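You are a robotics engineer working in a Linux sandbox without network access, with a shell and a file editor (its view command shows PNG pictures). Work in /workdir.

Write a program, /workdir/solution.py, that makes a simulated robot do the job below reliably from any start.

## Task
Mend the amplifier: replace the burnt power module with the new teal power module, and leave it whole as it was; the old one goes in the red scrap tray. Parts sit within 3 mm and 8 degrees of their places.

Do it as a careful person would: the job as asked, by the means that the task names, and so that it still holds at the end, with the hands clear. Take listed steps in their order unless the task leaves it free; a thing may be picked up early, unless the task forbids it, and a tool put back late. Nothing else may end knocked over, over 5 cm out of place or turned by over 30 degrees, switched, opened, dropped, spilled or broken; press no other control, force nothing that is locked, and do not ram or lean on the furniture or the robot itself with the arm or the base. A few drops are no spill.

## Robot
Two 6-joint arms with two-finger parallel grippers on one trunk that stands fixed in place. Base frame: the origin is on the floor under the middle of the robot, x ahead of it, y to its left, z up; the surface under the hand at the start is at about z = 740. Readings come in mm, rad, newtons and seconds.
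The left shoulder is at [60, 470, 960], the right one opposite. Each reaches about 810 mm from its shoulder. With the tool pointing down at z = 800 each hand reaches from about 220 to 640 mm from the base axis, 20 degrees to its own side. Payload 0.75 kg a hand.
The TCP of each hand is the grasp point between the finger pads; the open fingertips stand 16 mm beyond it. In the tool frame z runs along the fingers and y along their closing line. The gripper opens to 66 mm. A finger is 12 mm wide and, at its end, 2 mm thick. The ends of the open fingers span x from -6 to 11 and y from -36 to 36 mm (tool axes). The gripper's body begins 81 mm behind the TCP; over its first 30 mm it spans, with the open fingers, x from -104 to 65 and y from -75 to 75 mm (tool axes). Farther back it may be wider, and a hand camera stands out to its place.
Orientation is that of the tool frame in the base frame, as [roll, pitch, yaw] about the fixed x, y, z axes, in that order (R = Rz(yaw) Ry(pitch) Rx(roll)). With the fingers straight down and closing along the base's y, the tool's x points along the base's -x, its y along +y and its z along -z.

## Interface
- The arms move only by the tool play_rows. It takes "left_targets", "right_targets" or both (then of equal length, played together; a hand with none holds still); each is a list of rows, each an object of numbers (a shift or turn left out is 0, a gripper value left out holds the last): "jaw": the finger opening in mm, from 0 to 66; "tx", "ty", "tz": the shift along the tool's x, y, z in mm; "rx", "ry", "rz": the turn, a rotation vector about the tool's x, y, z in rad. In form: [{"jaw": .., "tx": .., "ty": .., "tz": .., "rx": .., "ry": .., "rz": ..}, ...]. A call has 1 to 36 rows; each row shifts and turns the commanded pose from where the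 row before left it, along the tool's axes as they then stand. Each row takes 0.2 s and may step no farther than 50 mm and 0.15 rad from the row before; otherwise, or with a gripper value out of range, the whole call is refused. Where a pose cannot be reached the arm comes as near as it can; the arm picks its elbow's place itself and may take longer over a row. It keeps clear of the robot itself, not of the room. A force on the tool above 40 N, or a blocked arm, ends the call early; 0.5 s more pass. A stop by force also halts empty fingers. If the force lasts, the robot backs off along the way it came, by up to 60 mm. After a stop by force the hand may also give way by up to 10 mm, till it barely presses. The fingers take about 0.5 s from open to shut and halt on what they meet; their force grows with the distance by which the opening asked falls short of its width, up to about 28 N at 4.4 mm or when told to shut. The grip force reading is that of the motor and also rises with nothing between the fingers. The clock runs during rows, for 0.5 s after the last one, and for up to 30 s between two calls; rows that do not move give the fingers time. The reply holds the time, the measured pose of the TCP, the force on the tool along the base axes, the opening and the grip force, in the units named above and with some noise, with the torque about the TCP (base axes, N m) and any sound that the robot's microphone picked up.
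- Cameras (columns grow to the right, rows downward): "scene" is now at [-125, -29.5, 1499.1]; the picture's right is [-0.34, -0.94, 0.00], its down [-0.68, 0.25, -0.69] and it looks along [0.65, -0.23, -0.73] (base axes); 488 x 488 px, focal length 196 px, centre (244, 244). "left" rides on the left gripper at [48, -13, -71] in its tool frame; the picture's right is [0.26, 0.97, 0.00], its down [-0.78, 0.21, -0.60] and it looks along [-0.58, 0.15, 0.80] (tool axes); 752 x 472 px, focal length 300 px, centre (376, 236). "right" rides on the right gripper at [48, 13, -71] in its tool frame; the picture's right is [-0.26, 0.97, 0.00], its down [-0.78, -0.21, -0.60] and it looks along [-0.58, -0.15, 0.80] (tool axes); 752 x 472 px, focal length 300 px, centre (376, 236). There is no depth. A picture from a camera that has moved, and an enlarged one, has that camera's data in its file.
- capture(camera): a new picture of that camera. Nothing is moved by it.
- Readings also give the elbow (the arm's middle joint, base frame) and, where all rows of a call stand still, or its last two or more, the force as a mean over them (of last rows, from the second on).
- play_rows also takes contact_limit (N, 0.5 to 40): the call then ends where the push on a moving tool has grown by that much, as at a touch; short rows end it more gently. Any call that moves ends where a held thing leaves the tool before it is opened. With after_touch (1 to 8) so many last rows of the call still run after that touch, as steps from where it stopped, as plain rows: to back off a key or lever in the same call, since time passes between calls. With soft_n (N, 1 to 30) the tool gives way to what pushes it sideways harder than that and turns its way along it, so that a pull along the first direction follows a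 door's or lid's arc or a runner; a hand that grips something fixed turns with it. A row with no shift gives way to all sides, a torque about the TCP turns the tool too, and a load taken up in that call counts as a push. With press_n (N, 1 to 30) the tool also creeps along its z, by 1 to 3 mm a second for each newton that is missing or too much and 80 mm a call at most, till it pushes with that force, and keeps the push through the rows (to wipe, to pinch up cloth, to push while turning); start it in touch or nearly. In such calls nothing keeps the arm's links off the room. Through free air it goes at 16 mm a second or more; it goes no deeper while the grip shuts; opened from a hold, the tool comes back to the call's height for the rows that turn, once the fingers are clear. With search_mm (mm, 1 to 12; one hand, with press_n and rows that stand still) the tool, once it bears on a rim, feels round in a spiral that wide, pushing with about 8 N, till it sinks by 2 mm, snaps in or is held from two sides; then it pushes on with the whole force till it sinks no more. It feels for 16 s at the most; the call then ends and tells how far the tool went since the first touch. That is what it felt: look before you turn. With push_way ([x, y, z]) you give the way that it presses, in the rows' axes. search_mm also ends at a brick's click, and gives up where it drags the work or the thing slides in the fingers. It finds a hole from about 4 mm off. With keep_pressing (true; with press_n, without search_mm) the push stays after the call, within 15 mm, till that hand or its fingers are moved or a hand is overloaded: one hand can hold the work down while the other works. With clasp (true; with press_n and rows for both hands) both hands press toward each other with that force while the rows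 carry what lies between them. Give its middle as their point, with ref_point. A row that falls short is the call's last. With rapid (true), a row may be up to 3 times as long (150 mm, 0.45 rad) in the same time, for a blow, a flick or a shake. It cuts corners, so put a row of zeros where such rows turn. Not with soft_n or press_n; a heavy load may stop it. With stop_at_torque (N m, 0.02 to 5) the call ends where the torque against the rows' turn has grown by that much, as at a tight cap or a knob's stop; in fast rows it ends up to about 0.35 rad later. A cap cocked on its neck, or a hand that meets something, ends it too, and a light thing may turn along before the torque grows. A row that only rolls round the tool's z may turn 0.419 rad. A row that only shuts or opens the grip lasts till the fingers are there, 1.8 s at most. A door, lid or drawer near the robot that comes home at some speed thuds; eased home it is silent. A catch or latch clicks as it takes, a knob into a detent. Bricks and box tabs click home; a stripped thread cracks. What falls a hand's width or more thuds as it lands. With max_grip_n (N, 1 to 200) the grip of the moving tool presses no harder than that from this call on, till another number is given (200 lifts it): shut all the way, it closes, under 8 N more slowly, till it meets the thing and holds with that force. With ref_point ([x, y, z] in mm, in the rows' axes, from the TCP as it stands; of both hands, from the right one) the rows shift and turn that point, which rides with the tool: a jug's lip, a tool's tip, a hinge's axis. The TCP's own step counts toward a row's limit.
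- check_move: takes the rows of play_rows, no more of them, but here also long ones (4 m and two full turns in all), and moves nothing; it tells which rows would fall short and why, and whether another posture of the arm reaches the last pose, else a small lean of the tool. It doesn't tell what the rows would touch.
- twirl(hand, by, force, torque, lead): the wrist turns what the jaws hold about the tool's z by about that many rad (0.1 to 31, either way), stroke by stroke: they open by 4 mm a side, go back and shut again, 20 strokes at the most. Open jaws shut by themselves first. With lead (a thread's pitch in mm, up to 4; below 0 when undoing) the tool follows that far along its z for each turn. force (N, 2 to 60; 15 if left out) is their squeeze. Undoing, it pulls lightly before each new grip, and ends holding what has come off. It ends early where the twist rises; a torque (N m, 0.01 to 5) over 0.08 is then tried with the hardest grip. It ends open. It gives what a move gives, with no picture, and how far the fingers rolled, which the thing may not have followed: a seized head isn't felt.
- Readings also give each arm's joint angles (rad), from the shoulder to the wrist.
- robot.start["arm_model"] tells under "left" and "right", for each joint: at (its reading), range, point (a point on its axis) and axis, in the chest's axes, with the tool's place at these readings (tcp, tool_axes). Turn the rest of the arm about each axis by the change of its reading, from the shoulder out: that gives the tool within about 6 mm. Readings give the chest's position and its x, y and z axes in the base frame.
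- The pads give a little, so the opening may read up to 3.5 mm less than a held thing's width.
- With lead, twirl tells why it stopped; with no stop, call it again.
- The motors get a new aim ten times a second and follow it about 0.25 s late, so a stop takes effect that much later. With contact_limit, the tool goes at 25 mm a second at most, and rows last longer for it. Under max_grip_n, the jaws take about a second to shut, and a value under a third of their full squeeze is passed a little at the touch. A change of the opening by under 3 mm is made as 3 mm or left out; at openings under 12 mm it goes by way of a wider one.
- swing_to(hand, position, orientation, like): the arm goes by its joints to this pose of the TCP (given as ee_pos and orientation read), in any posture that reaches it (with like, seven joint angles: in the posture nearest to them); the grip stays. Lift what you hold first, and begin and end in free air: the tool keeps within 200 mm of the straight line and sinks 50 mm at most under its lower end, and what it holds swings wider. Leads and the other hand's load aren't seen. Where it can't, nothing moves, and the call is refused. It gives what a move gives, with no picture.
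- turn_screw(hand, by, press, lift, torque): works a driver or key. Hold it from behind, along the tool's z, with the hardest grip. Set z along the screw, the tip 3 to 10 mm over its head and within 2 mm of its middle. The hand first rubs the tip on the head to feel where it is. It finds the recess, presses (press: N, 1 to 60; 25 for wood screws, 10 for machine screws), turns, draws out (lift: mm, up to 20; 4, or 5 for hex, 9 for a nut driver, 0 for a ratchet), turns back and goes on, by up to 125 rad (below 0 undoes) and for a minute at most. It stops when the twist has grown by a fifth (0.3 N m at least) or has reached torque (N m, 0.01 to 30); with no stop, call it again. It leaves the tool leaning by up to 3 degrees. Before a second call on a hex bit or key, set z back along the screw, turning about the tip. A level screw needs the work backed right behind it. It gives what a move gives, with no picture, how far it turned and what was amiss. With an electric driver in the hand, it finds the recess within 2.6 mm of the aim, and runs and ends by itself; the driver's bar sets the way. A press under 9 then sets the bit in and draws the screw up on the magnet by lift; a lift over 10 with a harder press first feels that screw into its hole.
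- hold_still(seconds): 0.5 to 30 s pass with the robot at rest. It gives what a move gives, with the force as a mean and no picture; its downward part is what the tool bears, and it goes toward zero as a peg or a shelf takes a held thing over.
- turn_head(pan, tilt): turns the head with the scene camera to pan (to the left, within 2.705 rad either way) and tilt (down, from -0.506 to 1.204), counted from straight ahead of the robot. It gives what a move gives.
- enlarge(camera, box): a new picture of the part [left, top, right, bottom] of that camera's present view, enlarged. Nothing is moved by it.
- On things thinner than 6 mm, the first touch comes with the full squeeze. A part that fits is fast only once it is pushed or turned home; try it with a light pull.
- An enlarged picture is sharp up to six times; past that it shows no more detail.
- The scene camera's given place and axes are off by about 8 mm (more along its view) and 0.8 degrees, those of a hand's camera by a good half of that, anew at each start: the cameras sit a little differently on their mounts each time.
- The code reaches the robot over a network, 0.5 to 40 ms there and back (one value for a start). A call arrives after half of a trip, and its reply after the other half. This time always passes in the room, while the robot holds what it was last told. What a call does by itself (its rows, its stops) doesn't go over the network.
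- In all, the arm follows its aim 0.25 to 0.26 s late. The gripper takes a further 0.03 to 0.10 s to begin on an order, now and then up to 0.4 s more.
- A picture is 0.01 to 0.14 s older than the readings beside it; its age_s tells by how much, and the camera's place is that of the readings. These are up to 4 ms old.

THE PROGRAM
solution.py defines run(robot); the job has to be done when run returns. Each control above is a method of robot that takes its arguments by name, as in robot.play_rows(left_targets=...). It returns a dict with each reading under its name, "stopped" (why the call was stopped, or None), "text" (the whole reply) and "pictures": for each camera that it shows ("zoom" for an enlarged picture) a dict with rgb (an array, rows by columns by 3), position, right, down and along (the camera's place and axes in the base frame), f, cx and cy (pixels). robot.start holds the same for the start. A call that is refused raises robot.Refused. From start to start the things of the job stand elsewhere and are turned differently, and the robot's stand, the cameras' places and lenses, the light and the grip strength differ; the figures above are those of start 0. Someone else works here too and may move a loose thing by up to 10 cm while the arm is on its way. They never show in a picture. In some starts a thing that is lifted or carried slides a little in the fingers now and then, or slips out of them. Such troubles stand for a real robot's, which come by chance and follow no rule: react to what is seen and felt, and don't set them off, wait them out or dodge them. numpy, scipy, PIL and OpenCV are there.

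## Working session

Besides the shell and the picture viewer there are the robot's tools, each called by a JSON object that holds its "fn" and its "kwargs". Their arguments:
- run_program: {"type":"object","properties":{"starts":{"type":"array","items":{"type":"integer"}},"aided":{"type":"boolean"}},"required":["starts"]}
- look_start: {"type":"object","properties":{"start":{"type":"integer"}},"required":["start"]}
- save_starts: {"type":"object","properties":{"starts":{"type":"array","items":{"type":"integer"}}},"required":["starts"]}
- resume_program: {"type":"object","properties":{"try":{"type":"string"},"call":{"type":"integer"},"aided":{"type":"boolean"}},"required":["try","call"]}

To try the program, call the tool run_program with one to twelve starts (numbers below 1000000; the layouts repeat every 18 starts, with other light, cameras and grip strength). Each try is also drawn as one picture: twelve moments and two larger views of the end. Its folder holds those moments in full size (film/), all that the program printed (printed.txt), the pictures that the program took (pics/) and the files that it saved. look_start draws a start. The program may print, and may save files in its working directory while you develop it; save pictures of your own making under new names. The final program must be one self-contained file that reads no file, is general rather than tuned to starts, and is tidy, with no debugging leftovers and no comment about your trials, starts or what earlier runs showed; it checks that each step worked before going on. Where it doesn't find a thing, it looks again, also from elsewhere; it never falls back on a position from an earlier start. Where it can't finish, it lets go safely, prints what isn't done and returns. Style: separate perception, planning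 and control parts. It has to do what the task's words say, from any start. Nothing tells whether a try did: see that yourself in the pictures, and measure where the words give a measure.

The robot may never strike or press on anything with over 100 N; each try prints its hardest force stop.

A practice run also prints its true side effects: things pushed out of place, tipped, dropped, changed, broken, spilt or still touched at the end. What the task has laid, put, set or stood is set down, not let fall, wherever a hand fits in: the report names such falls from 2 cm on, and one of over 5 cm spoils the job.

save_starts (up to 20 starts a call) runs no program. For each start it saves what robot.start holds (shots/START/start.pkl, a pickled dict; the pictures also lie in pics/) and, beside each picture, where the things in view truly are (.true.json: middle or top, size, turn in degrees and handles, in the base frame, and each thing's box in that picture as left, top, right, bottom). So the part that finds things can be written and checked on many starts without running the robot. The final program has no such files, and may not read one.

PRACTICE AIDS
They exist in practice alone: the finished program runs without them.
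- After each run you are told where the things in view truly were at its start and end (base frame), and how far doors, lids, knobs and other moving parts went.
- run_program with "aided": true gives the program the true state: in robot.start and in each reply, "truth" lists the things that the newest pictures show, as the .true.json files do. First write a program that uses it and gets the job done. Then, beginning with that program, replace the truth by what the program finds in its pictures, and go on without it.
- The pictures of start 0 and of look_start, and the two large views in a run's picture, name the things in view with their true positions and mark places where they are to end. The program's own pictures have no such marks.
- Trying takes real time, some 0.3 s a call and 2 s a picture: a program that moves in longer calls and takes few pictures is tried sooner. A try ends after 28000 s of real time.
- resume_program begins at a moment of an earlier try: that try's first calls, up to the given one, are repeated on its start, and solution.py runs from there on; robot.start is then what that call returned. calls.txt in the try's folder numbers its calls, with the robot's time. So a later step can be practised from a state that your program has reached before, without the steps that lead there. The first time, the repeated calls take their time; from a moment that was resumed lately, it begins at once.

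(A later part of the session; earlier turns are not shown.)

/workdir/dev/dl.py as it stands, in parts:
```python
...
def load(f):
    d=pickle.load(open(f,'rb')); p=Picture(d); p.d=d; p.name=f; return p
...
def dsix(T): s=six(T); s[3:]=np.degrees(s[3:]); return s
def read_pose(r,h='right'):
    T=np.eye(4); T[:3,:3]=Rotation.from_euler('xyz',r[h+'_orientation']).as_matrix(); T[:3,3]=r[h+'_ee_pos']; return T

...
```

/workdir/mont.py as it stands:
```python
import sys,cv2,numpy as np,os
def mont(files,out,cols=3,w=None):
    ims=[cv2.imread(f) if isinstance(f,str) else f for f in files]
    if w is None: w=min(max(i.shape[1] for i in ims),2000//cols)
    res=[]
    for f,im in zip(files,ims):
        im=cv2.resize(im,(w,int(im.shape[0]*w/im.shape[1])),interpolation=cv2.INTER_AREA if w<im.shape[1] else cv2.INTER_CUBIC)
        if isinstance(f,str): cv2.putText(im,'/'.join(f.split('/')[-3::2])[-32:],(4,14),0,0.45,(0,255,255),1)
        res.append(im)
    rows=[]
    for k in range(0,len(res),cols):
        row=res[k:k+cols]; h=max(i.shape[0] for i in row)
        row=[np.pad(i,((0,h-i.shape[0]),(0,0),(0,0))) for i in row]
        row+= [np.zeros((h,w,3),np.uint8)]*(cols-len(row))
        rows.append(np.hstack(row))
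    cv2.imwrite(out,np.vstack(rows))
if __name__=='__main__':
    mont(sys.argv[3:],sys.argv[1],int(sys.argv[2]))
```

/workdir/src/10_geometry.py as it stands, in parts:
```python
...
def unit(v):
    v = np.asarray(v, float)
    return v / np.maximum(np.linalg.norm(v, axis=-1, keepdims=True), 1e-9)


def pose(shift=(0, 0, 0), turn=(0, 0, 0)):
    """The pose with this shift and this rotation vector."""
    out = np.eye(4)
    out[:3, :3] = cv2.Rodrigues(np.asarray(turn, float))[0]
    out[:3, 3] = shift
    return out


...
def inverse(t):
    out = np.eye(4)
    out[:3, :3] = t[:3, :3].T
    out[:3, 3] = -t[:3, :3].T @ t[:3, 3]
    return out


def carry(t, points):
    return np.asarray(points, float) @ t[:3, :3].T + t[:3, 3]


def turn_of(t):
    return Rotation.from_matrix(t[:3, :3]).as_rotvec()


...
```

View /workdir/tmp/m.png

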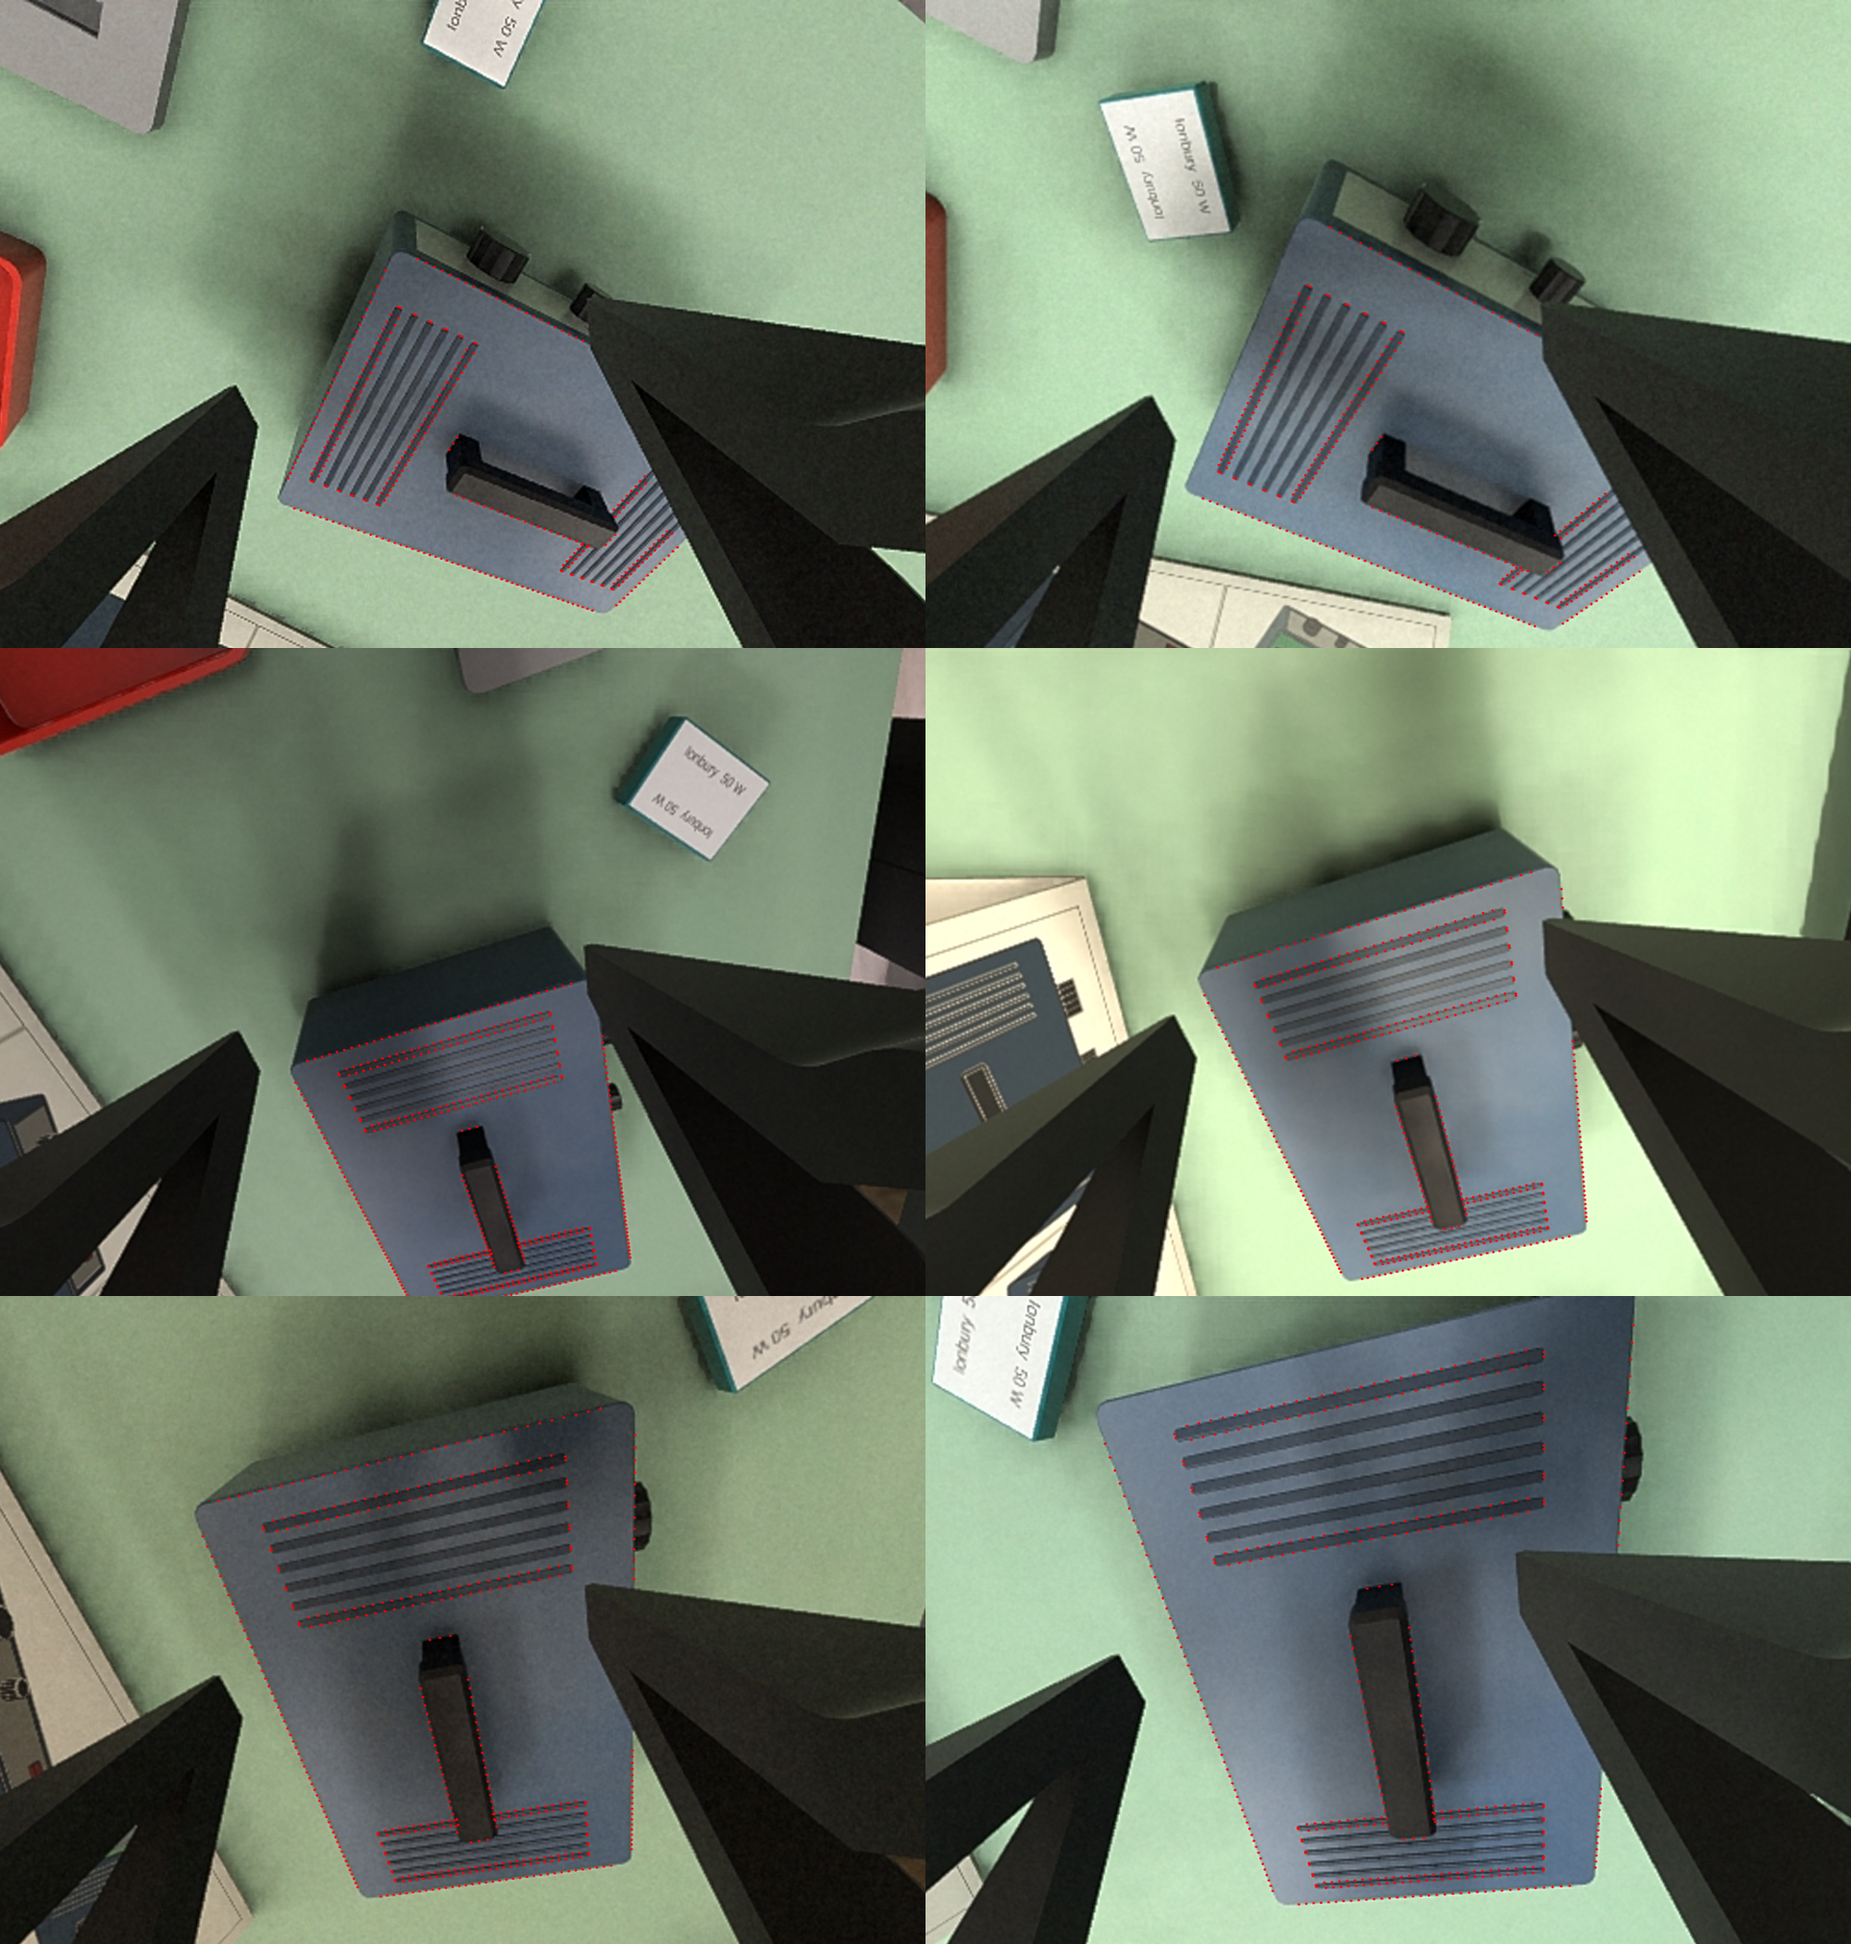

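```bash
cd /workdir; cat > dev/t5.py <<'EOF'
from dl import *
K=pickle.load(open('tmp/kin.pkl','rb'))
def fk(m,q,chest=np.array([0,0,960.])):
    T=np.eye(4); T[:3,3]=chest; axes=[];pts=[]
    for a,p,d in zip(m['axis'],m['point'],np.array(q)-m['at']):
        a=unit(a);p=np.array(p); axes.append(T[:3,:3]@a); pts.append(carry(T,p))
        T=T@pose(p)@pose(turn=a*d)@pose(-p)
    E=np.eye(4); E[:3,:3]=Rotation.from_matrix(np.array(m['tool_axes']).T).as_matrix(); E[:3,3]=m['tcp']
    T=T@E; axes=np.array(axes); pts=np.array(pts)
    J=np.hstack([np.cross(axes,T[:3,3]-pts),axes]).T
    return T,J[:,[0,1,3,4,5,6]]
if __name__=='__main__':
  last=None
  for name,r,T in K:
    d=os.path.dirname(name)
    if d!=last: m=pickle.load(open(d+'/start.pkl','rb'))['arm_model']['right']; last=d; print(d)
    R=read_pose(r); F,J=fk(m,r['right_joint angles'])
    e=np.r_[T[:3,3]-R[:3,3],turn_of(T@inverse(R))]
    if d[-2:] in('t0','16','t4'): print(np.array(r['right_joint angles'])[[0,1,3,4,5,6]],'fk',(F[:3,3]-R[:3,3]).round(1),'err',e[:3].round(1),np.degrees(e[3:]).round(2),'tool',dsix(inverse(R)@T).round(1),'dq',np.degrees(np.linalg.solve(J,e)).round(2))
EOF
python3 dev/t5.py
```

```text
runs/006_start0
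[ 0.98  0.6   1.14 -0.01  1.39  0.99] fk [0.3 0.2 0.4] err [-0.4 -3.   1.3] [ 0.22  1.33 -2.91] tool [ 0.4 -3.  -1.3 -0.2  1.3  2.9] dq [-0.62 -0.22  0.13  1.24  0.65  2.08]
[0.86 0.74 1.01 0.19 1.56 0.84] fk [-0.3  0.3  0.6] err [-0.1 -2.7  3.1] [ 0.01  1.33 -2.76] tool [ 0.9 -2.7 -3.  -0.7  1.3  2.7] dq [-0.7  -0.35  0.25  1.35  0.59  1.99]
[ 0.82  0.55  1.28 -0.    1.33  0.04] fk [ 0.2 -0.6 -0.8] err [-0.7 -3.3  1.8] [ 0.56  1.24 -3.06] tool [ 2.9 -1.9 -1.7 -1.4  0.5  3. ] dq [-0.76 -0.38  0.31  1.4   0.51  1.94]
[ 0.9   0.59  1.3  -0.18  1.26  0.17] fk [ 0.4 -0.1  0.3] err [-0.8 -4.3  0.7] [ 0.8   1.06 -3.17] tool [ 3.6 -2.5 -0.3 -1.3  0.7  3.1] dq [-0.76 -0.46  0.52  1.44  0.32  1.93]
[ 0.67  0.57  1.24 -0.    1.36 -0.9 ] fk [ 0.  -0.3  0.2] err [ 0.2 -3.   1.4] [ 0.9   1.53 -2.9 ] tool [ 3.  -0.1 -1.4 -1.6 -0.9  2.9] dq [-0.96  0.04 -0.33  1.74  0.94  1.52]
[ 0.72  0.66  1.11 -0.    1.37 -0.85] fk [ 0.2  0.  -0.4] err [ 0.3 -3.4  1.2] [ 0.82  1.58 -2.84] tool [ 3.4 -0.4 -1.2 -1.6 -0.8  2.8] dq [-0.93  0.   -0.24  1.69  0.89  1.58]
[ 0.76  0.76  0.96 -0.    1.42 -0.81] fk [-0.2  0.2  0.4] err [ 0.4 -3.8  1.5] [ 0.85  1.52 -2.84] tool [ 3.8 -0.4 -1.5 -1.5 -0.8  2.8] dq [-0.92 -0.21  0.1   1.68  0.62  1.67]
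[ 0.79  0.84  0.85 -0.    1.45 -0.78] fk [ 0.4 -0.6  0.1] err [ 0.5 -3.9  1.6] [ 0.71  1.56 -2.71] tool [ 3.9 -0.5 -1.6 -1.6 -0.7  2.7] dq [-0.89 -0.14 -0.04  1.62  0.79  1.64]
[ 0.77  0.81  0.94 -0.    1.43 -0.81] fk [-0.1 -0.3 -0. ] err [ 0.4 -3.8  1.5] [ 0.79  1.49 -2.83] tool [ 3.8 -0.3 -1.4 -1.6 -0.8  2.8] dq [-0.92 -0.21  0.1   1.68  0.64  1.62]
[ 0.73  0.71  1.08 -0.    1.38 -0.84] fk [ 0.   0.2 -0.3] err [ 0.3 -3.3  1.4] [ 0.82  1.57 -2.91] tool [ 3.3 -0.3 -1.3 -1.6 -0.9  2.9] dq [-0.94 -0.01 -0.24  1.75  0.88  1.6 ]
[ 0.72  0.71  1.13 -0.    1.31 -0.84] fk [ 0.4 -0.4  0.2] err [ 0.2 -3.6  1.6] [ 0.74  1.51 -3.03] tool [ 3.6 -0.2 -1.6 -1.5 -0.7  3. ] dq [-0.89 -0.08 -0.16  1.61  0.89  1.71]
[ 0.79  0.84  0.8  -0.18  1.68 -0.78] fk [-0.3  0.3 -0.6] err [ 0.3 -3.6  1. ] [ 0.85  0.93 -2.63] tool [ 3.8 -0.3 -0.  -1.6 -0.8  2.3] dq [-0.89 -0.22  0.09  1.56  0.48  1.6 ]
[ 0.7   0.66  1.19  0.21  1.16 -0.94] fk [ 0.2  0.2 -0.1] err [ 0.9 -3.5  1.9] [ 0.78  2.   -2.86] tool [ 3.  -0.9 -2.7 -1.3 -0.8  3.2] dq [-0.92 -0.06 -0.12  1.66  0.91  1.72]
[ 0.81  0.54  1.38 -0.17  1.11 -0.7 ] fk [0.3 0.  0.2] err [-0.3 -4.4  0.6] [ 1.03  1.37 -3.14] tool [ 4.4  0.2 -0.6 -1.4 -0.4  3.3] dq [-0.87 -0.3   0.2   1.64  0.57  1.66]
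[ 0.66  0.91  0.66  0.13  1.74 -0.9 ] fk [ 0.2 -0.   0.4] err [ 0.6 -3.1  2.5] [ 0.63  1.3  -2.54] tool [ 3.1 -0.1 -2.6 -1.3 -1.1  2.3] dq [-0.86 -0.14 -0.04  1.58  0.6   1.79]
[ 0.67  0.85  0.82 -0.    1.5  -1.41] fk [ 0.6 -0.2  0.1] err [ 1.1 -3.2  2.3] [ 0.71  1.42 -2.68] tool [ 3.3  0.7 -2.2 -0.9 -1.4  2.6] dq [-0.86  0.3  -0.99  1.51  1.36  1.67]
[ 0.72  0.71  1.08 -0.    1.38 -0.84] fk [ 0.1 -0.2 -0.2] err [ 0.2 -3.3  1.2] [ 0.82  1.45 -2.95] tool [ 3.3 -0.2 -1.1 -1.5 -0.9  2.9] dq [-0.91 -0.09 -0.06  1.67  0.7   1.68]
runs/006_start3
runs/006_start4
[ 1.07  0.5   1.31 -0.    1.32  1.06] fk [-0.1  0.1  0.1] err [ 1.3 -5.3  5. ] [-0.23  2.14 -1.4 ] tool [-1.3 -5.3 -5.   0.2  2.1  1.4] dq [-1.15 -0.2  -0.65  1.83  2.08 -0.2 ]
[0.93 0.62 1.24 0.2  1.44 0.89] fk [ 0.2 -0.4 -0. ] err [ 0.7 -4.   6.9] [-0.17  2.29 -1.04] tool [ 1.1 -4.  -6.9 -0.1  2.3  1.1] dq [-1.05  0.01 -1.01  1.66  2.54  0.02]
[0.9  0.44 1.46 0.   1.27 0.12] fk [ 0.4 -0.5  0.3] err [ 0.6 -4.6  4. ] [-0.07  2.07 -1.54] tool [ 2.9 -3.7 -3.9 -1.5  1.5  1.5] dq [-1.11  0.02 -0.81  1.67  2.13 -0.12]
[ 0.99  0.49  1.47 -0.18  1.22  0.27] fk [-0.2 -0.3  0.2] err [ 0.9 -5.3  3.4] [-0.15  1.93 -1.9 ] tool [ 3.1 -4.9 -2.6 -1.2  1.8  1.6] dq [-1.1  -0.08 -0.73  1.79  2.   -0.23]
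[ 0.73  0.45  1.46 -0.    1.27 -0.83] fk [-0.3 -0.2  0.2] err [ 0.9 -4.2  3. ] [ 0.27  2.3  -1.52] tool [ 4.2 -0.8 -2.9 -2.3 -0.3  1.5] dq [-1.22  0.42 -1.26  1.84  2.37 -0.31]
[ 0.79  0.53  1.34 -0.    1.27 -0.78] fk [-0.  -0.1 -0.4] err [ 1.2 -4.5  3.3] [ 0.15  2.4  -1.48] tool [ 4.5 -1.2 -3.3 -2.4 -0.1  1.5] dq [-1.2   0.43 -1.41  1.89  2.56 -0.29]
[ 0.83  0.62  1.22 -0.    1.3  -0.74] fk [ 0.1 -0.4 -0.3] err [ 1.1 -5.   3.8] [ 0.1   2.25 -1.43] tool [ 5.  -1.2 -3.8 -2.3 -0.1  1.4] dq [-1.15  0.23 -1.17  1.79  2.39 -0.19]
[ 0.85  0.68  1.14 -0.    1.32 -0.72] fk [-0.4  0.5  0.3] err [ 1.1 -4.7  4. ] [ 0.09  2.31 -1.33] tool [ 4.7 -1.1 -4.  -2.3 -0.1  1.3] dq [-1.11  0.27 -1.29  1.86  2.48 -0.25]
[ 0.83  0.67  1.2  -0.    1.31 -0.74] fk [-0.2 -0.4 -0.3] err [ 1.2 -4.6  3.9] [ 0.11  2.33 -1.43] tool [ 4.7 -1.1 -3.8 -2.4 -0.1  1.4] dq [-1.15  0.31 -1.3   1.87  2.48 -0.28]
[ 0.79  0.57  1.32 -0.    1.28 -0.78] fk [ 0.3 -0.2  0.5] err [ 1.  -4.6  3.5] [ 0.1   2.24 -1.47] tool [ 4.7 -0.9 -3.4 -2.3 -0.1  1.4] dq [-1.14  0.31 -1.21  1.74  2.41 -0.23]
[ 0.79  0.57  1.36 -0.    1.2  -0.78] fk [-0.  -0.4  0.2] err [ 1.1 -4.5  3.4] [ 0.12  2.27 -1.57] tool [ 4.5 -1.1 -3.4 -2.3 -0.1  1.6] dq [-1.15  0.29 -1.21  1.82  2.43 -0.25]
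[ 0.86  0.68  1.09 -0.17  1.57 -0.69] fk [ 0.  -0.2 -0.7] err [ 0.9 -4.9  3.8] [ 0.06  1.98 -1.63] tool [ 5.7 -1.  -2.4 -2.3 -0.1  1.1] dq [-1.11  0.29 -1.27  1.61  2.23 -0.18]
[ 0.76  0.53  1.42  0.21  1.05 -0.9 ] fk [0.2 0.1 0.7] err [ 1.2 -3.9  3.6] [ 0.33  2.54 -1.08] tool [ 3.  -1.2 -4.5 -2.2 -0.3  1.6] dq [-1.18  0.32 -1.21  1.98  2.62 -0.33]
[ 0.89  0.44  1.56 -0.19  1.04 -0.59] fk [-0.   0.1  0.2] err [ 1.7 -5.7  2.1] [ 0.06  2.14 -1.97] tool [ 5.7 -2.  -1.6 -2.2  0.3  1.9] dq [-1.26  0.11 -0.93  2.11  2.08 -0.53]
[ 0.71  0.7   1.04  0.13  1.55 -0.87] fk [ 0.  -0.3 -0.2] err [ 0.9 -4.1  4.5] [ 0.25  2.29 -1.06] tool [ 4.1  0.  -4.6 -2.3 -0.4  1. ] dq [-1.07  0.58 -1.6   1.65  2.61  0.04]
[ 0.73  0.68  1.14 -0.    1.36 -1.35] fk [ 0.1 -0.7  0.1] err [ 1.3 -4.4  3.6] [ 0.17  2.21 -1.44] tool [ 4.5  1.1 -3.5 -1.9 -1.3  1.4] dq [-1.09  0.56 -1.68  1.66  2.66 -0.06]
[ 0.79  0.58  1.31 -0.    1.29 -0.78] fk [ 0.5 -0.2  0.1] err [ 1.1 -4.5  3.4] [ 0.2   2.28 -1.52] tool [ 4.6 -1.  -3.3 -2.3 -0.2  1.4] dq [-1.18  0.33 -1.23  1.84  2.36 -0.25]
runs/006_start9
runs/006_start12
runs/006_start16
[ 1.16  0.43  1.44 -0.01  1.27  1.16] fk [-0.1  0.2  0.1] err [ 5.5  0.3 -1. ] [-2.83 -3.8   3.74] tool [-5.5  0.3  1.   2.8 -3.8 -3.7] dq [ 1.38  1.22 -1.75 -4.83  1.6  -0.94]
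[1.01 0.52 1.41 0.21 1.35 0.95] fk [ 0.2  0.  -0.2] err [ 4.  -2.2 -3.5] [-3.12 -3.23  4.06] tool [-4.7 -2.2  2.4  4.  -3.3 -3.2] dq [ 1.44  1.23 -1.96 -4.91  1.81 -0.53]
[ 1.    0.35  1.61 -0.01  1.21  0.22] fk [0.2 0.6 0.1] err [ 5.5 -0.6 -0.8] [-3.41 -3.29  4.05] tool [-3.5 -4.3  0.7  4.8  0.  -3.9] dq [ 1.52  1.15 -1.58 -5.    1.52 -0.65]
[ 1.08  0.41  1.61 -0.19  1.18  0.38] fk [ 0.7 -0.5 -0.1] err [6.7 1.4 1.9] [-3.21 -3.26  4.14] tool [-5.8 -4.1 -1.2  4.6 -0.8 -4.1] dq [ 1.36  1.16 -1.71 -4.78  1.7  -0.98]
[ 0.81  0.34  1.63 -0.01  1.21 -0.75] fk [-0.1 -0.   0.1] err [ 5.3 -1.4 -0.6] [-3.94 -2.51  4.12] tool [ 1.3 -5.3  0.6  2.6  4.  -4. ] dq [ 1.52  1.21 -1.69 -4.93  1.62 -0.7 ]
[ 0.87  0.42  1.52 -0.01  1.2  -0.7 ] fk [ 0.  -0.4  0.1] err [ 5.  -1.  -0.9] [-3.8 -2.8  4. ] tool [ 1.  -5.   0.9  2.8  3.8 -4. ] dq [ 1.45  1.17 -1.7  -4.92  1.61 -0.8 ]
[ 0.91  0.51  1.41 -0.01  1.22 -0.66] fk [ 0.1 -0.3 -0.4] err [ 4.8 -0.8 -0.7] [-3.82 -3.01  3.91] tool [ 0.8 -4.8  0.7  3.   3.8 -3.9] dq [ 1.46  1.22 -1.9  -5.02  1.82 -0.76]
[ 0.93  0.57  1.34 -0.01  1.23 -0.63] fk [ 0.1 -0.1 -0. ] err [ 4.8 -0.5 -0.7] [-3.76 -3.07  3.87] tool [ 0.5 -4.8  0.8  3.1  3.7 -3.9] dq [ 1.42  1.33 -2.14 -4.98  2.   -0.82]
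[ 0.92  0.55  1.41 -0.01  1.22 -0.65] fk [0.2 0.1 0.2] err [ 4.9 -0.9 -0.9] [-3.71 -2.94  4.06] tool [ 0.9 -4.9  0.8  3.1  3.8 -3.9] dq [ 1.42  1.23 -1.9  -4.97  1.81 -0.83]
[ 0.87  0.45  1.52 -0.01  1.2  -0.7 ] fk [ 0.   0.6 -0. ] err [ 5.  -0.8 -0.7] [-3.76 -2.79  4.14] tool [ 0.8 -5.   0.6  2.9  3.8 -4. ] dq [ 1.48  1.18 -1.77 -4.97  1.68 -0.74]
[ 0.87  0.46  1.56 -0.01  1.12 -0.7 ] fk [ 0.  -0.1  0.3] err [ 4.7 -0.6 -0.5] [-3.86 -2.69  4.32] tool [ 0.6 -4.6  0.6  2.7  3.8 -4.4] dq [ 1.48  1.21 -1.91 -5.02  1.91 -0.7 ]
[ 0.94  0.56  1.31 -0.16  1.48 -0.6 ] fk [-0.1 -0.2 -0.2] err [ 6.6 -0.1  2.6] [-3.79 -3.02  3.56] tool [ 0.7 -6.6 -2.4  3.8  3.7 -2.7] dq [ 1.49  1.26 -2.   -4.99  1.87 -0.91]
[ 0.84  0.41  1.61  0.2   0.96 -0.83] fk [ 0.6 -0.6 -0.4] err [ 1.6 -0.7 -4.1] [-3.77 -2.74  4.6 ] tool [ 1.6 -1.7  3.8  1.6  3.8 -5.1] dq [ 1.44  1.19 -1.74 -5.11  1.67 -0.66]
[ 0.98  0.34  1.7  -0.22  1.01 -0.48] fk [ 0.2  0.4 -0.1] err [6.  1.9 1.3] [-3.68 -3.04  4.31] tool [-1.9 -6.1 -0.   3.1  2.7 -4.9] dq [ 1.38  1.25 -1.72 -4.83  1.7  -1.07]
[ 0.78  0.56  1.3   0.14  1.43 -0.83] fk [ 0.3 -0.3 -0.6] err [ 3.9 -2.3 -2.6] [-3.93 -2.66  3.74] tool [ 2.3 -4.3  1.8  2.7  4.6 -2.9] dq [ 1.55  1.23 -1.96 -5.02  1.69 -0.56]
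[ 0.81  0.55  1.36 -0.01  1.26 -1.28] fk [ 0.3 -0.3  0. ] err [ 5.  -0.7 -0.4] [-4.15 -2.57  3.98] tool [ 3.1 -4.1  0.3  0.3  5.  -3.8] dq [ 1.5   1.41 -2.3  -5.04  2.09 -0.82]
[ 0.87  0.46  1.51 -0.01  1.2  -0.7 ] fk [ 0.2 -0.5 -0.7] err [ 5.  -1.  -1.1] [-3.76 -2.79  4.12] tool [ 1.  -5.1  1.1  2.9  3.8 -4. ] dq [ 1.46  1.18 -1.68 -4.96  1.56 -0.75]
```

```bash
cd /workdir; ls; ls src dev runs tmp; cat src/00_head.py src/10_geometry.py
```

```text
dev
mont.py
pics
runs
shots
solution.py
src
start0
tmp
dev:
__pycache__
dl.py
fing.py
ortho.py
t1.py
t2.py
t3.py
t4.py
t5.py
xl.py

runs:
002_start0
003_start0
004_start16
005_start16
006_start0
006_start12
006_start16
006_start3
006_start4
006_start9

src:
00_head.py
10_geometry.py
20_edges.py
30_shapes.py

tmp:
all_right.png
all_scene.png
kin.pkl
m.png
m2.png
import functools
import itertools

import cv2
import numpy as np
from scipy.optimize import least_squares
from scipy.spatial import ConvexHull
from scipy.spatial.transform import Rotation

# ---------------------------------------------------------------------------
# Geometry helpers (mm and rad; a pose is a 4 x 4 matrix)
# ---------------------------------------------------------------------------

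EX, EY, EZ = np.eye(3)


def unit(v):
    v = np.asarray(v, float)
    return v / np.maximum(np.linalg.norm(v, axis=-1, keepdims=True), 1e-9)


def pose(shift=(0, 0, 0), turn=(0, 0, 0)):
    """The pose with this shift and this rotation vector."""
    out = np.eye(4)
    out[:3, :3] = cv2.Rodrigues(np.asarray(turn, float))[0]
    out[:3, 3] = shift
    return out


def flat(x, y, z, yaw=0.0):
    return pose((x, y, z), (0, 0, yaw))


def inverse(t):
    out = np.eye(4)
    out[:3, :3] = t[:3, :3].T
    out[:3, 3] = -t[:3, :3].T @ t[:3, 3]
    return out


def carry(t, points):
    return np.asarray(points, float) @ t[:3, :3].T + t[:3, 3]


def turn_of(t):
    return Rotation.from_matrix(t[:3, :3]).as_rotvec()


def six(t):
    return np.r_[t[:3, 3], turn_of(t)]


def yaw_of(t):
    return float(np.arctan2(t[1, 0] - t[0, 1], t[0, 0] + t[1, 1]))


def tilt_of(t):
    return float(np.arccos(np.clip(t[2, 2], -1, 1)))


def wrap(angle, period=2 * np.pi):
    return (angle + period / 2) % period - period / 2


def shifted(t, by):
    """The same pose, moved along the outer frame's axes."""
    out = t.copy()
    out[:3, 3] += by
    return out


def spread(shift_mm, turn_deg):
    """Six standard deviations of a pose."""
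    return np.r_[np.broadcast_to(shift_mm, 3), np.radians(np.broadcast_to(turn_deg, 3))].astype(float)


def corners(low, high):
    return np.array(list(itertools.product(*zip(low, high))), float)
```

```bash
cd /workdir; cat src/20_edges.py src/30_shapes.py
```

```text
# ---------------------------------------------------------------------------
# Perception: fitting edge models to pictures
# ---------------------------------------------------------------------------

BRIGHT = np.array([1, 1, 1]) / 3.0     # colour steps across an edge, on log(r, g, b)
BLUE = np.array([-0.5, -1.5, 2.0])
RED = np.array([1.0, -1.0, 0.0])
TEAL = np.array([-1.0, 0.5, 0.5])
ANY = np.zeros(3)                      # a step either way


class Picture:
    """One camera picture with its lens data."""

    def __init__(self, data):
        self.rgb = np.asarray(data["rgb"])
        self.f, self.centre = float(data["f"]), np.array([data["cx"], data["cy"]], float)
        self.size = np.array(self.rgb.shape[1::-1])
        self.pose = np.eye(4)
        axes = np.column_stack([data["right"], data["down"], data["along"]])
        self.pose[:3, :3] = Rotation.from_matrix(axes).as_matrix()
        self.pose[:3, 3] = data["position"]
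        self.plain = self.rgb.astype(np.float32)
        self.log = np.log(self.plain + 20)
        self._blurred = {}

    def blurred(self, sigma):
        if sigma not in self._blurred:
            self._blurred[sigma] = cv2.GaussianBlur(self.log, (0, 0), sigma)
        return self._blurred[sigma]

    def project(self, points):
        return self.centre + self.f * points[..., :2] / np.maximum(points[..., 2:], 1.0)

    def rays(self, pixels):
        xy = (np.asarray(pixels, float) - self.centre) / self.f
        return np.concatenate([xy, np.ones_like(xy[..., :1])], -1)

    def inside(self, pixels, margin=3):
        return np.all((pixels > margin) & (pixels < self.size - margin), -1)


def sample(image, pixels):
    """The image's values at these places."""
    places = (pixels.reshape(-1, 2) - 0.5).astype(np.float32)
    count = len(places)
    places = np.resize(places, (count // 512 + 1, 512, 2))
    values = cv2.remap(image, places, None, cv2.INTER_LINEAR, borderMode=cv2.BORDER_REPLICATE)
    return values.reshape(-1, *image.shape[2:])[:count].reshape(*pixels.shape[:-1], *image.shape[2:])


class Solid:
    """A convex body that hides what is behind it."""

    def __init__(self, points):
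        self.points = np.asarray(points, float)
        self.planes = np.unique(ConvexHull(self.points).equations.round(6), axis=0)

    def hides(self, eye, points):
        at_eye = self.planes[:, :3] @ eye + self.planes[:, 3]
        rate = (points - eye) @ self.planes[:, :3].T
        cross = -at_eye / np.where(np.abs(rate) < 1e-9, 1e-9, rate)
        enter = np.where(rate <= -1e-9, cross, 0).max(1)
        leave = np.where(rate > -1e-9, cross, 1).min(1)
        return np.maximum(enter, 0) < np.minimum(leave, 1)


def block(low, high):
    return Solid(corners(low, high))


class Shape:
    """A thing as its visible edges: points, each with the edge's direction, the side on which
    its colour step falls, and the way that it has to face the camera, if any."""

    def __init__(self, step):
        self.step = step
        self.data = np.zeros((0, 5, 3))
        self.solids = []

    def _add(self, *columns):
        rows = np.stack(np.broadcast_arrays(*[np.asarray(c, float) for c in columns]), 1)
        self.data = np.concatenate([self.data, rows])

    def line(self, a, b, side, colour, facing=(0, 0, 0)):
        a, b = np.asarray(a, float), np.asarray(b, float)
        count = max(2, round(np.linalg.norm(b - a) / self.step))
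        self._add(a + np.outer((np.arange(count) + 0.5) / count, b - a), unit(b - a), side, colour, facing)

    def rectangle(self, half_x, half_y, z, colour, corner=1.0, middle=(0, 0)):
        x, y = middle
        for s in (-1, 1):
            self.line((x + s * half_x, y - half_y + corner, z), (x + s * half_x, y + half_y - corner, z), s * EX, colour)
            self.line((x - half_x + corner, y + s * half_y, z), (x + half_x - corner, y + s * half_y, z), s * EY, colour)

    def circle(self, middle, radius, colour):
        angles = np.linspace(0, 2 * np.pi, max(12, round(2 * np.pi * radius / self.step)), endpoint=False)
        out = np.column_stack([np.cos(angles), np.sin(angles), 0 * angles])
        self._add(middle + radius * out, np.cross(EZ, out), out, colour, (0, 0, 0))

    def add(self, other, at=np.eye(4)):
        rows = other.data.copy()
        rows[:, 0] = carry(at, rows[:, 0])
        rows[:, [1, 2, 4]] = rows[:, [1, 2, 4]] @ at[:3, :3].T
        self.data = np.concatenate([self.data, rows])
        self.solids += [Solid(carry(at, s.points)) for s in other.solids]
        return self

    def visible(self, seen, screens=()):
        """The edge points in view when the thing has the pose `seen` in the camera's frame.
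        Screens are (solids, pose in the camera's frame) of other things."""
        points, facing = self.data[:, 0], self.data[:, 4]
        to_eye = unit(inverse(seen)[:3, 3] - points)
        keep = (np.sum(facing * to_eye, 1) > 0.08) | ~facing.any(1)
        keep &= carry(seen, points)[:, 2] > 15
        for solids, at in [(self.solids, seen), *screens]:
            eye = inverse(at)[:3, 3]
            there = carry(inverse(at) @ seen, points + 0.6 * to_eye)
            for solid in solids:
                keep &= ~solid.hides(eye, there)
        return self.data[keep]


def project_edges(picture, rows, turn, shift):
    """Places and normals in the picture (towards the falling side), for one pose or many."""
    points, along, side = (rows[:, k] @ np.swapaxes(turn, -1, -2) for k in range(3))
    points = points + shift[..., None, :]
    ray = points[..., :2] / np.maximum(points[..., 2:], 1.0)
    along, side = (v[..., :2] - ray * v[..., 2:] for v in (along, side))
    normal = unit(np.stack([-along[..., 1], along[..., 0]], -1))
    normal *= np.where(np.sum(normal * side, -1, keepdims=True) < 0, -1, 1)
    return points, picture.centre + picture.f * ray, normal


def step_strength(fall, colour):
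    return np.where(colour.any(-1), np.sum(fall * colour, -1), np.abs(fall).max(-1) * 0.7)


def find_edges(picture, pixels, normal, colour, reach):
    """For each model point, how far along its normal the edge lies, and how clear that is."""
    pitch = max(0.5, reach / 12)
    gap = max(2, round(1.0 / pitch))
    steps = np.arange(-round(reach / pitch) - gap - 2, round(reach / pitch) + gap + 3) * pitch
    tangent = normal[:, ::-1] * (1, -1)
    line = pixels[:, None] + steps[None, :, None] * normal[:, None]
    comb = np.stack([line + k * tangent[:, None] for k in (-2, 0, 2)])
    profile = sample(picture.log if pitch < 1 else picture.blurred(round(pitch)), comb).mean(0)
    strength = step_strength(profile[:, :-2 * gap] - profile[:, 2 * gap:], colour[:, None])
    offsets = steps[gap:-gap]
    peak = np.zeros(strength.shape, bool)
    peak[:, 2:-2] = (strength[:, 2:-2] >= strength[:, 1:-3]) & (strength[:, 2:-2] > strength[:, 3:-1])
    merit = np.tanh(strength / 0.35) * np.exp(-0.5 * (offsets / (0.7 * reach)) ** 2) * peak
    best = np.clip(merit.argmax(1), 2, len(offsets) - 3)
    index = np.arange(len(best))
    clear = np.clip((strength[index, best] - 0.03) / 0.12, 0, 1) * peak[index, best]
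    if pitch >= 1:
        return offsets[best], clear
    profile = sample(picture.plain, comb).mean(0)
    fall = profile[:, :-2 * gap] - profile[:, 2 * gap:]
    near = best[:, None] + np.arange(-2, 3)
    height = np.sum(fall[index[:, None], near] * unit(fall[index, best])[:, None], -1)
    slope, bend = height @ (np.arange(-2, 3) / 10), height @ (np.array([2, -1, -2, -1, 2]) / 7)
    return offsets[best] + pitch * np.clip(-slope / np.minimum(bend, -1e-3), -2, 2), clear


class Fit:
    """A pose in the camera's frame, the share of visible model points that lie on an edge,
    their number, and the covariance of the pose in the thing's own axes."""

    def __init__(self, seen, share=0.0, count=0, covariance=None):
        self.seen, self.share, self.count = seen, share, count
        self.covariance = np.eye(6) * 1e4 if covariance is None else covariance


def refine(views, seen, prior, sigma, screens=(), reaches=(12, 8, 5, 3, 3)):
    """Move the pose `seen` till the model lies on the pictures' edges.
    Views are (picture, shape), all taken from one place."""
    seen, share, count, covariance = seen.copy(), 0.0, 0, None
    for reach in reaches:
        found = []
        for picture, shape in views:
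            rows = shape.visible(seen, screens)
            _, pixels, normal = project_edges(picture, rows, seen[:3, :3], seen[:3, 3])
            keep = picture.inside(pixels, reach + 2)
            if keep.any():
                offset, clear = find_edges(picture, pixels[keep], normal[keep], rows[keep, 3], reach)
                target = (pixels[keep] + offset[:, None] * normal[keep] - picture.centre) / picture.f
                found.append((rows[keep, 0], normal[keep], target, clear, np.full(len(clear), picture.f)))
        if sum(len(part[0]) for part in found) < 12:
            return Fit(seen)
        local, normal, target, clear, focal = map(np.concatenate, zip(*found))
        for _ in range(4):
            points = carry(seen, local)
            ray = points[:, :2] / points[:, 2:]
            miss = focal * np.sum((target - ray) * normal, 1)
            pull = np.column_stack([normal, -np.sum(normal * ray, 1)]) * (focal / points[:, 2])[:, None] @ seen[:3, :3]
            jacobian = np.hstack([pull, np.cross(local, pull)])
            scale = reach / 4
            weight = clear / (1 + (miss / scale) ** 2) ** 2 / scale ** 2 * min(1.0, 100 / len(miss))
            covariance = np.linalg.inv(jacobian.T * weight @ jacobian + np.diag(sigma ** -2))
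            step = covariance @ (jacobian.T @ (weight * miss) - six(inverse(prior) @ seen) / sigma ** 2)
            seen = seen @ pose(step[:3], step[3:])
        count = len(miss)
        share = float(np.mean(np.minimum(2 * clear, 1) * (np.abs(miss) < 1.3)))
    return Fit(seen, share, count, covariance)


def coarse_scores(picture, rows, poses, blur):
    """How well each of many poses lies on the blurred picture's edges."""
    _, pixels, normal = project_edges(picture, rows, poses[:, :3, :3], poses[:, :3, 3])
    image = picture.blurred(blur)
    fall = sample(image, pixels - 1.3 * blur * normal) - sample(image, pixels + 1.3 * blur * normal)
    return np.mean(np.tanh(step_strength(fall, rows[:, 3]) / 0.4) * picture.inside(pixels), 1)


def search(picture, shape, guesses, sigma, screens=(), blur=4, tries=6):
    """The best fit among many guessed poses, of which the first is the likeliest."""
    rows = shape.visible(guesses[0], screens)
    if len(rows) < 12:
        return Fit(guesses[0])
    rows = rows[np.linspace(0, len(rows) - 1, min(len(rows), 120)).astype(int)]
    scores = coarse_scores(picture, rows, guesses, blur)
    starts = [0, *np.argsort(-scores)[:tries]]
    reaches = (3 * blur, 2 * blur, 5, 3, 3)
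    fits = [refine([(picture, shape)], guesses[k], guesses[k], sigma, screens, reaches) for k in starts]
    return max(fits, key=lambda fit: fit.share * np.sqrt(fit.count))


def scatter(sigma, count):
    """Small random poses with this spread; the first is no change."""
    draws = np.random.default_rng(0).normal(size=(count, 6)) * sigma
    draws[0] = 0
    out = np.tile(np.eye(4), (count, 1, 1))
    out[:, :3, :3] = Rotation.from_rotvec(draws[:, 3:]).as_matrix()
    out[:, :3, 3] = draws[:, :3]
    return out


# ---------------------------------------------------------------------------
# Perception: the shapes of the things
# ---------------------------------------------------------------------------

def finger_shape(opening):
    """The fingers in the tool's frame: their outlines as the hand camera sees them."""
    shape = Shape(1.5)
    for s in (-1, 1):
        tip, ridge, near, far, heel = (np.array([x, s * (y + opening / 2), z]) for x, y, z in (
            (8.55, 3.4, 12.4), (13.4, 13.35, -11), (4.8, 0, 16), (-2.1, 0, 16), (-18.65, 4.6, -30)))
        shape.line(tip, ridge, s * EY + EZ, -BRIGHT)
        shape.line(near, far, -s * EY, -BRIGHT)
        shape.line(far + 0.05 * (heel - far), heel, -s * EY, -BRIGHT)
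    return shape


@functools.lru_cache(maxsize=None)
def finger_solids(opening):
    blade = [(8.4, -0.6, 16.6), (8.4, 2.8, 16.6), (-2.7, -0.6, 16.6), (-2.7, 2.8, 16.6),
             (16, 3, -20), (16, 18, -20), (-34, 6.5, -70), (-34, 30, -70), (16, 30, -70), (16, 6.5, -70)]
    knuckle = [(x, y, z) for y in (6, 30) for x, z in ((12, -22), (19, -28), (24, -35), (26, -44), (24, -70), (0, -70))]
    return [Solid([(x, s * (y + opening / 2), z) for x, y, z in part]) for s in (-1, 1) for part in (blade, knuckle)]
```

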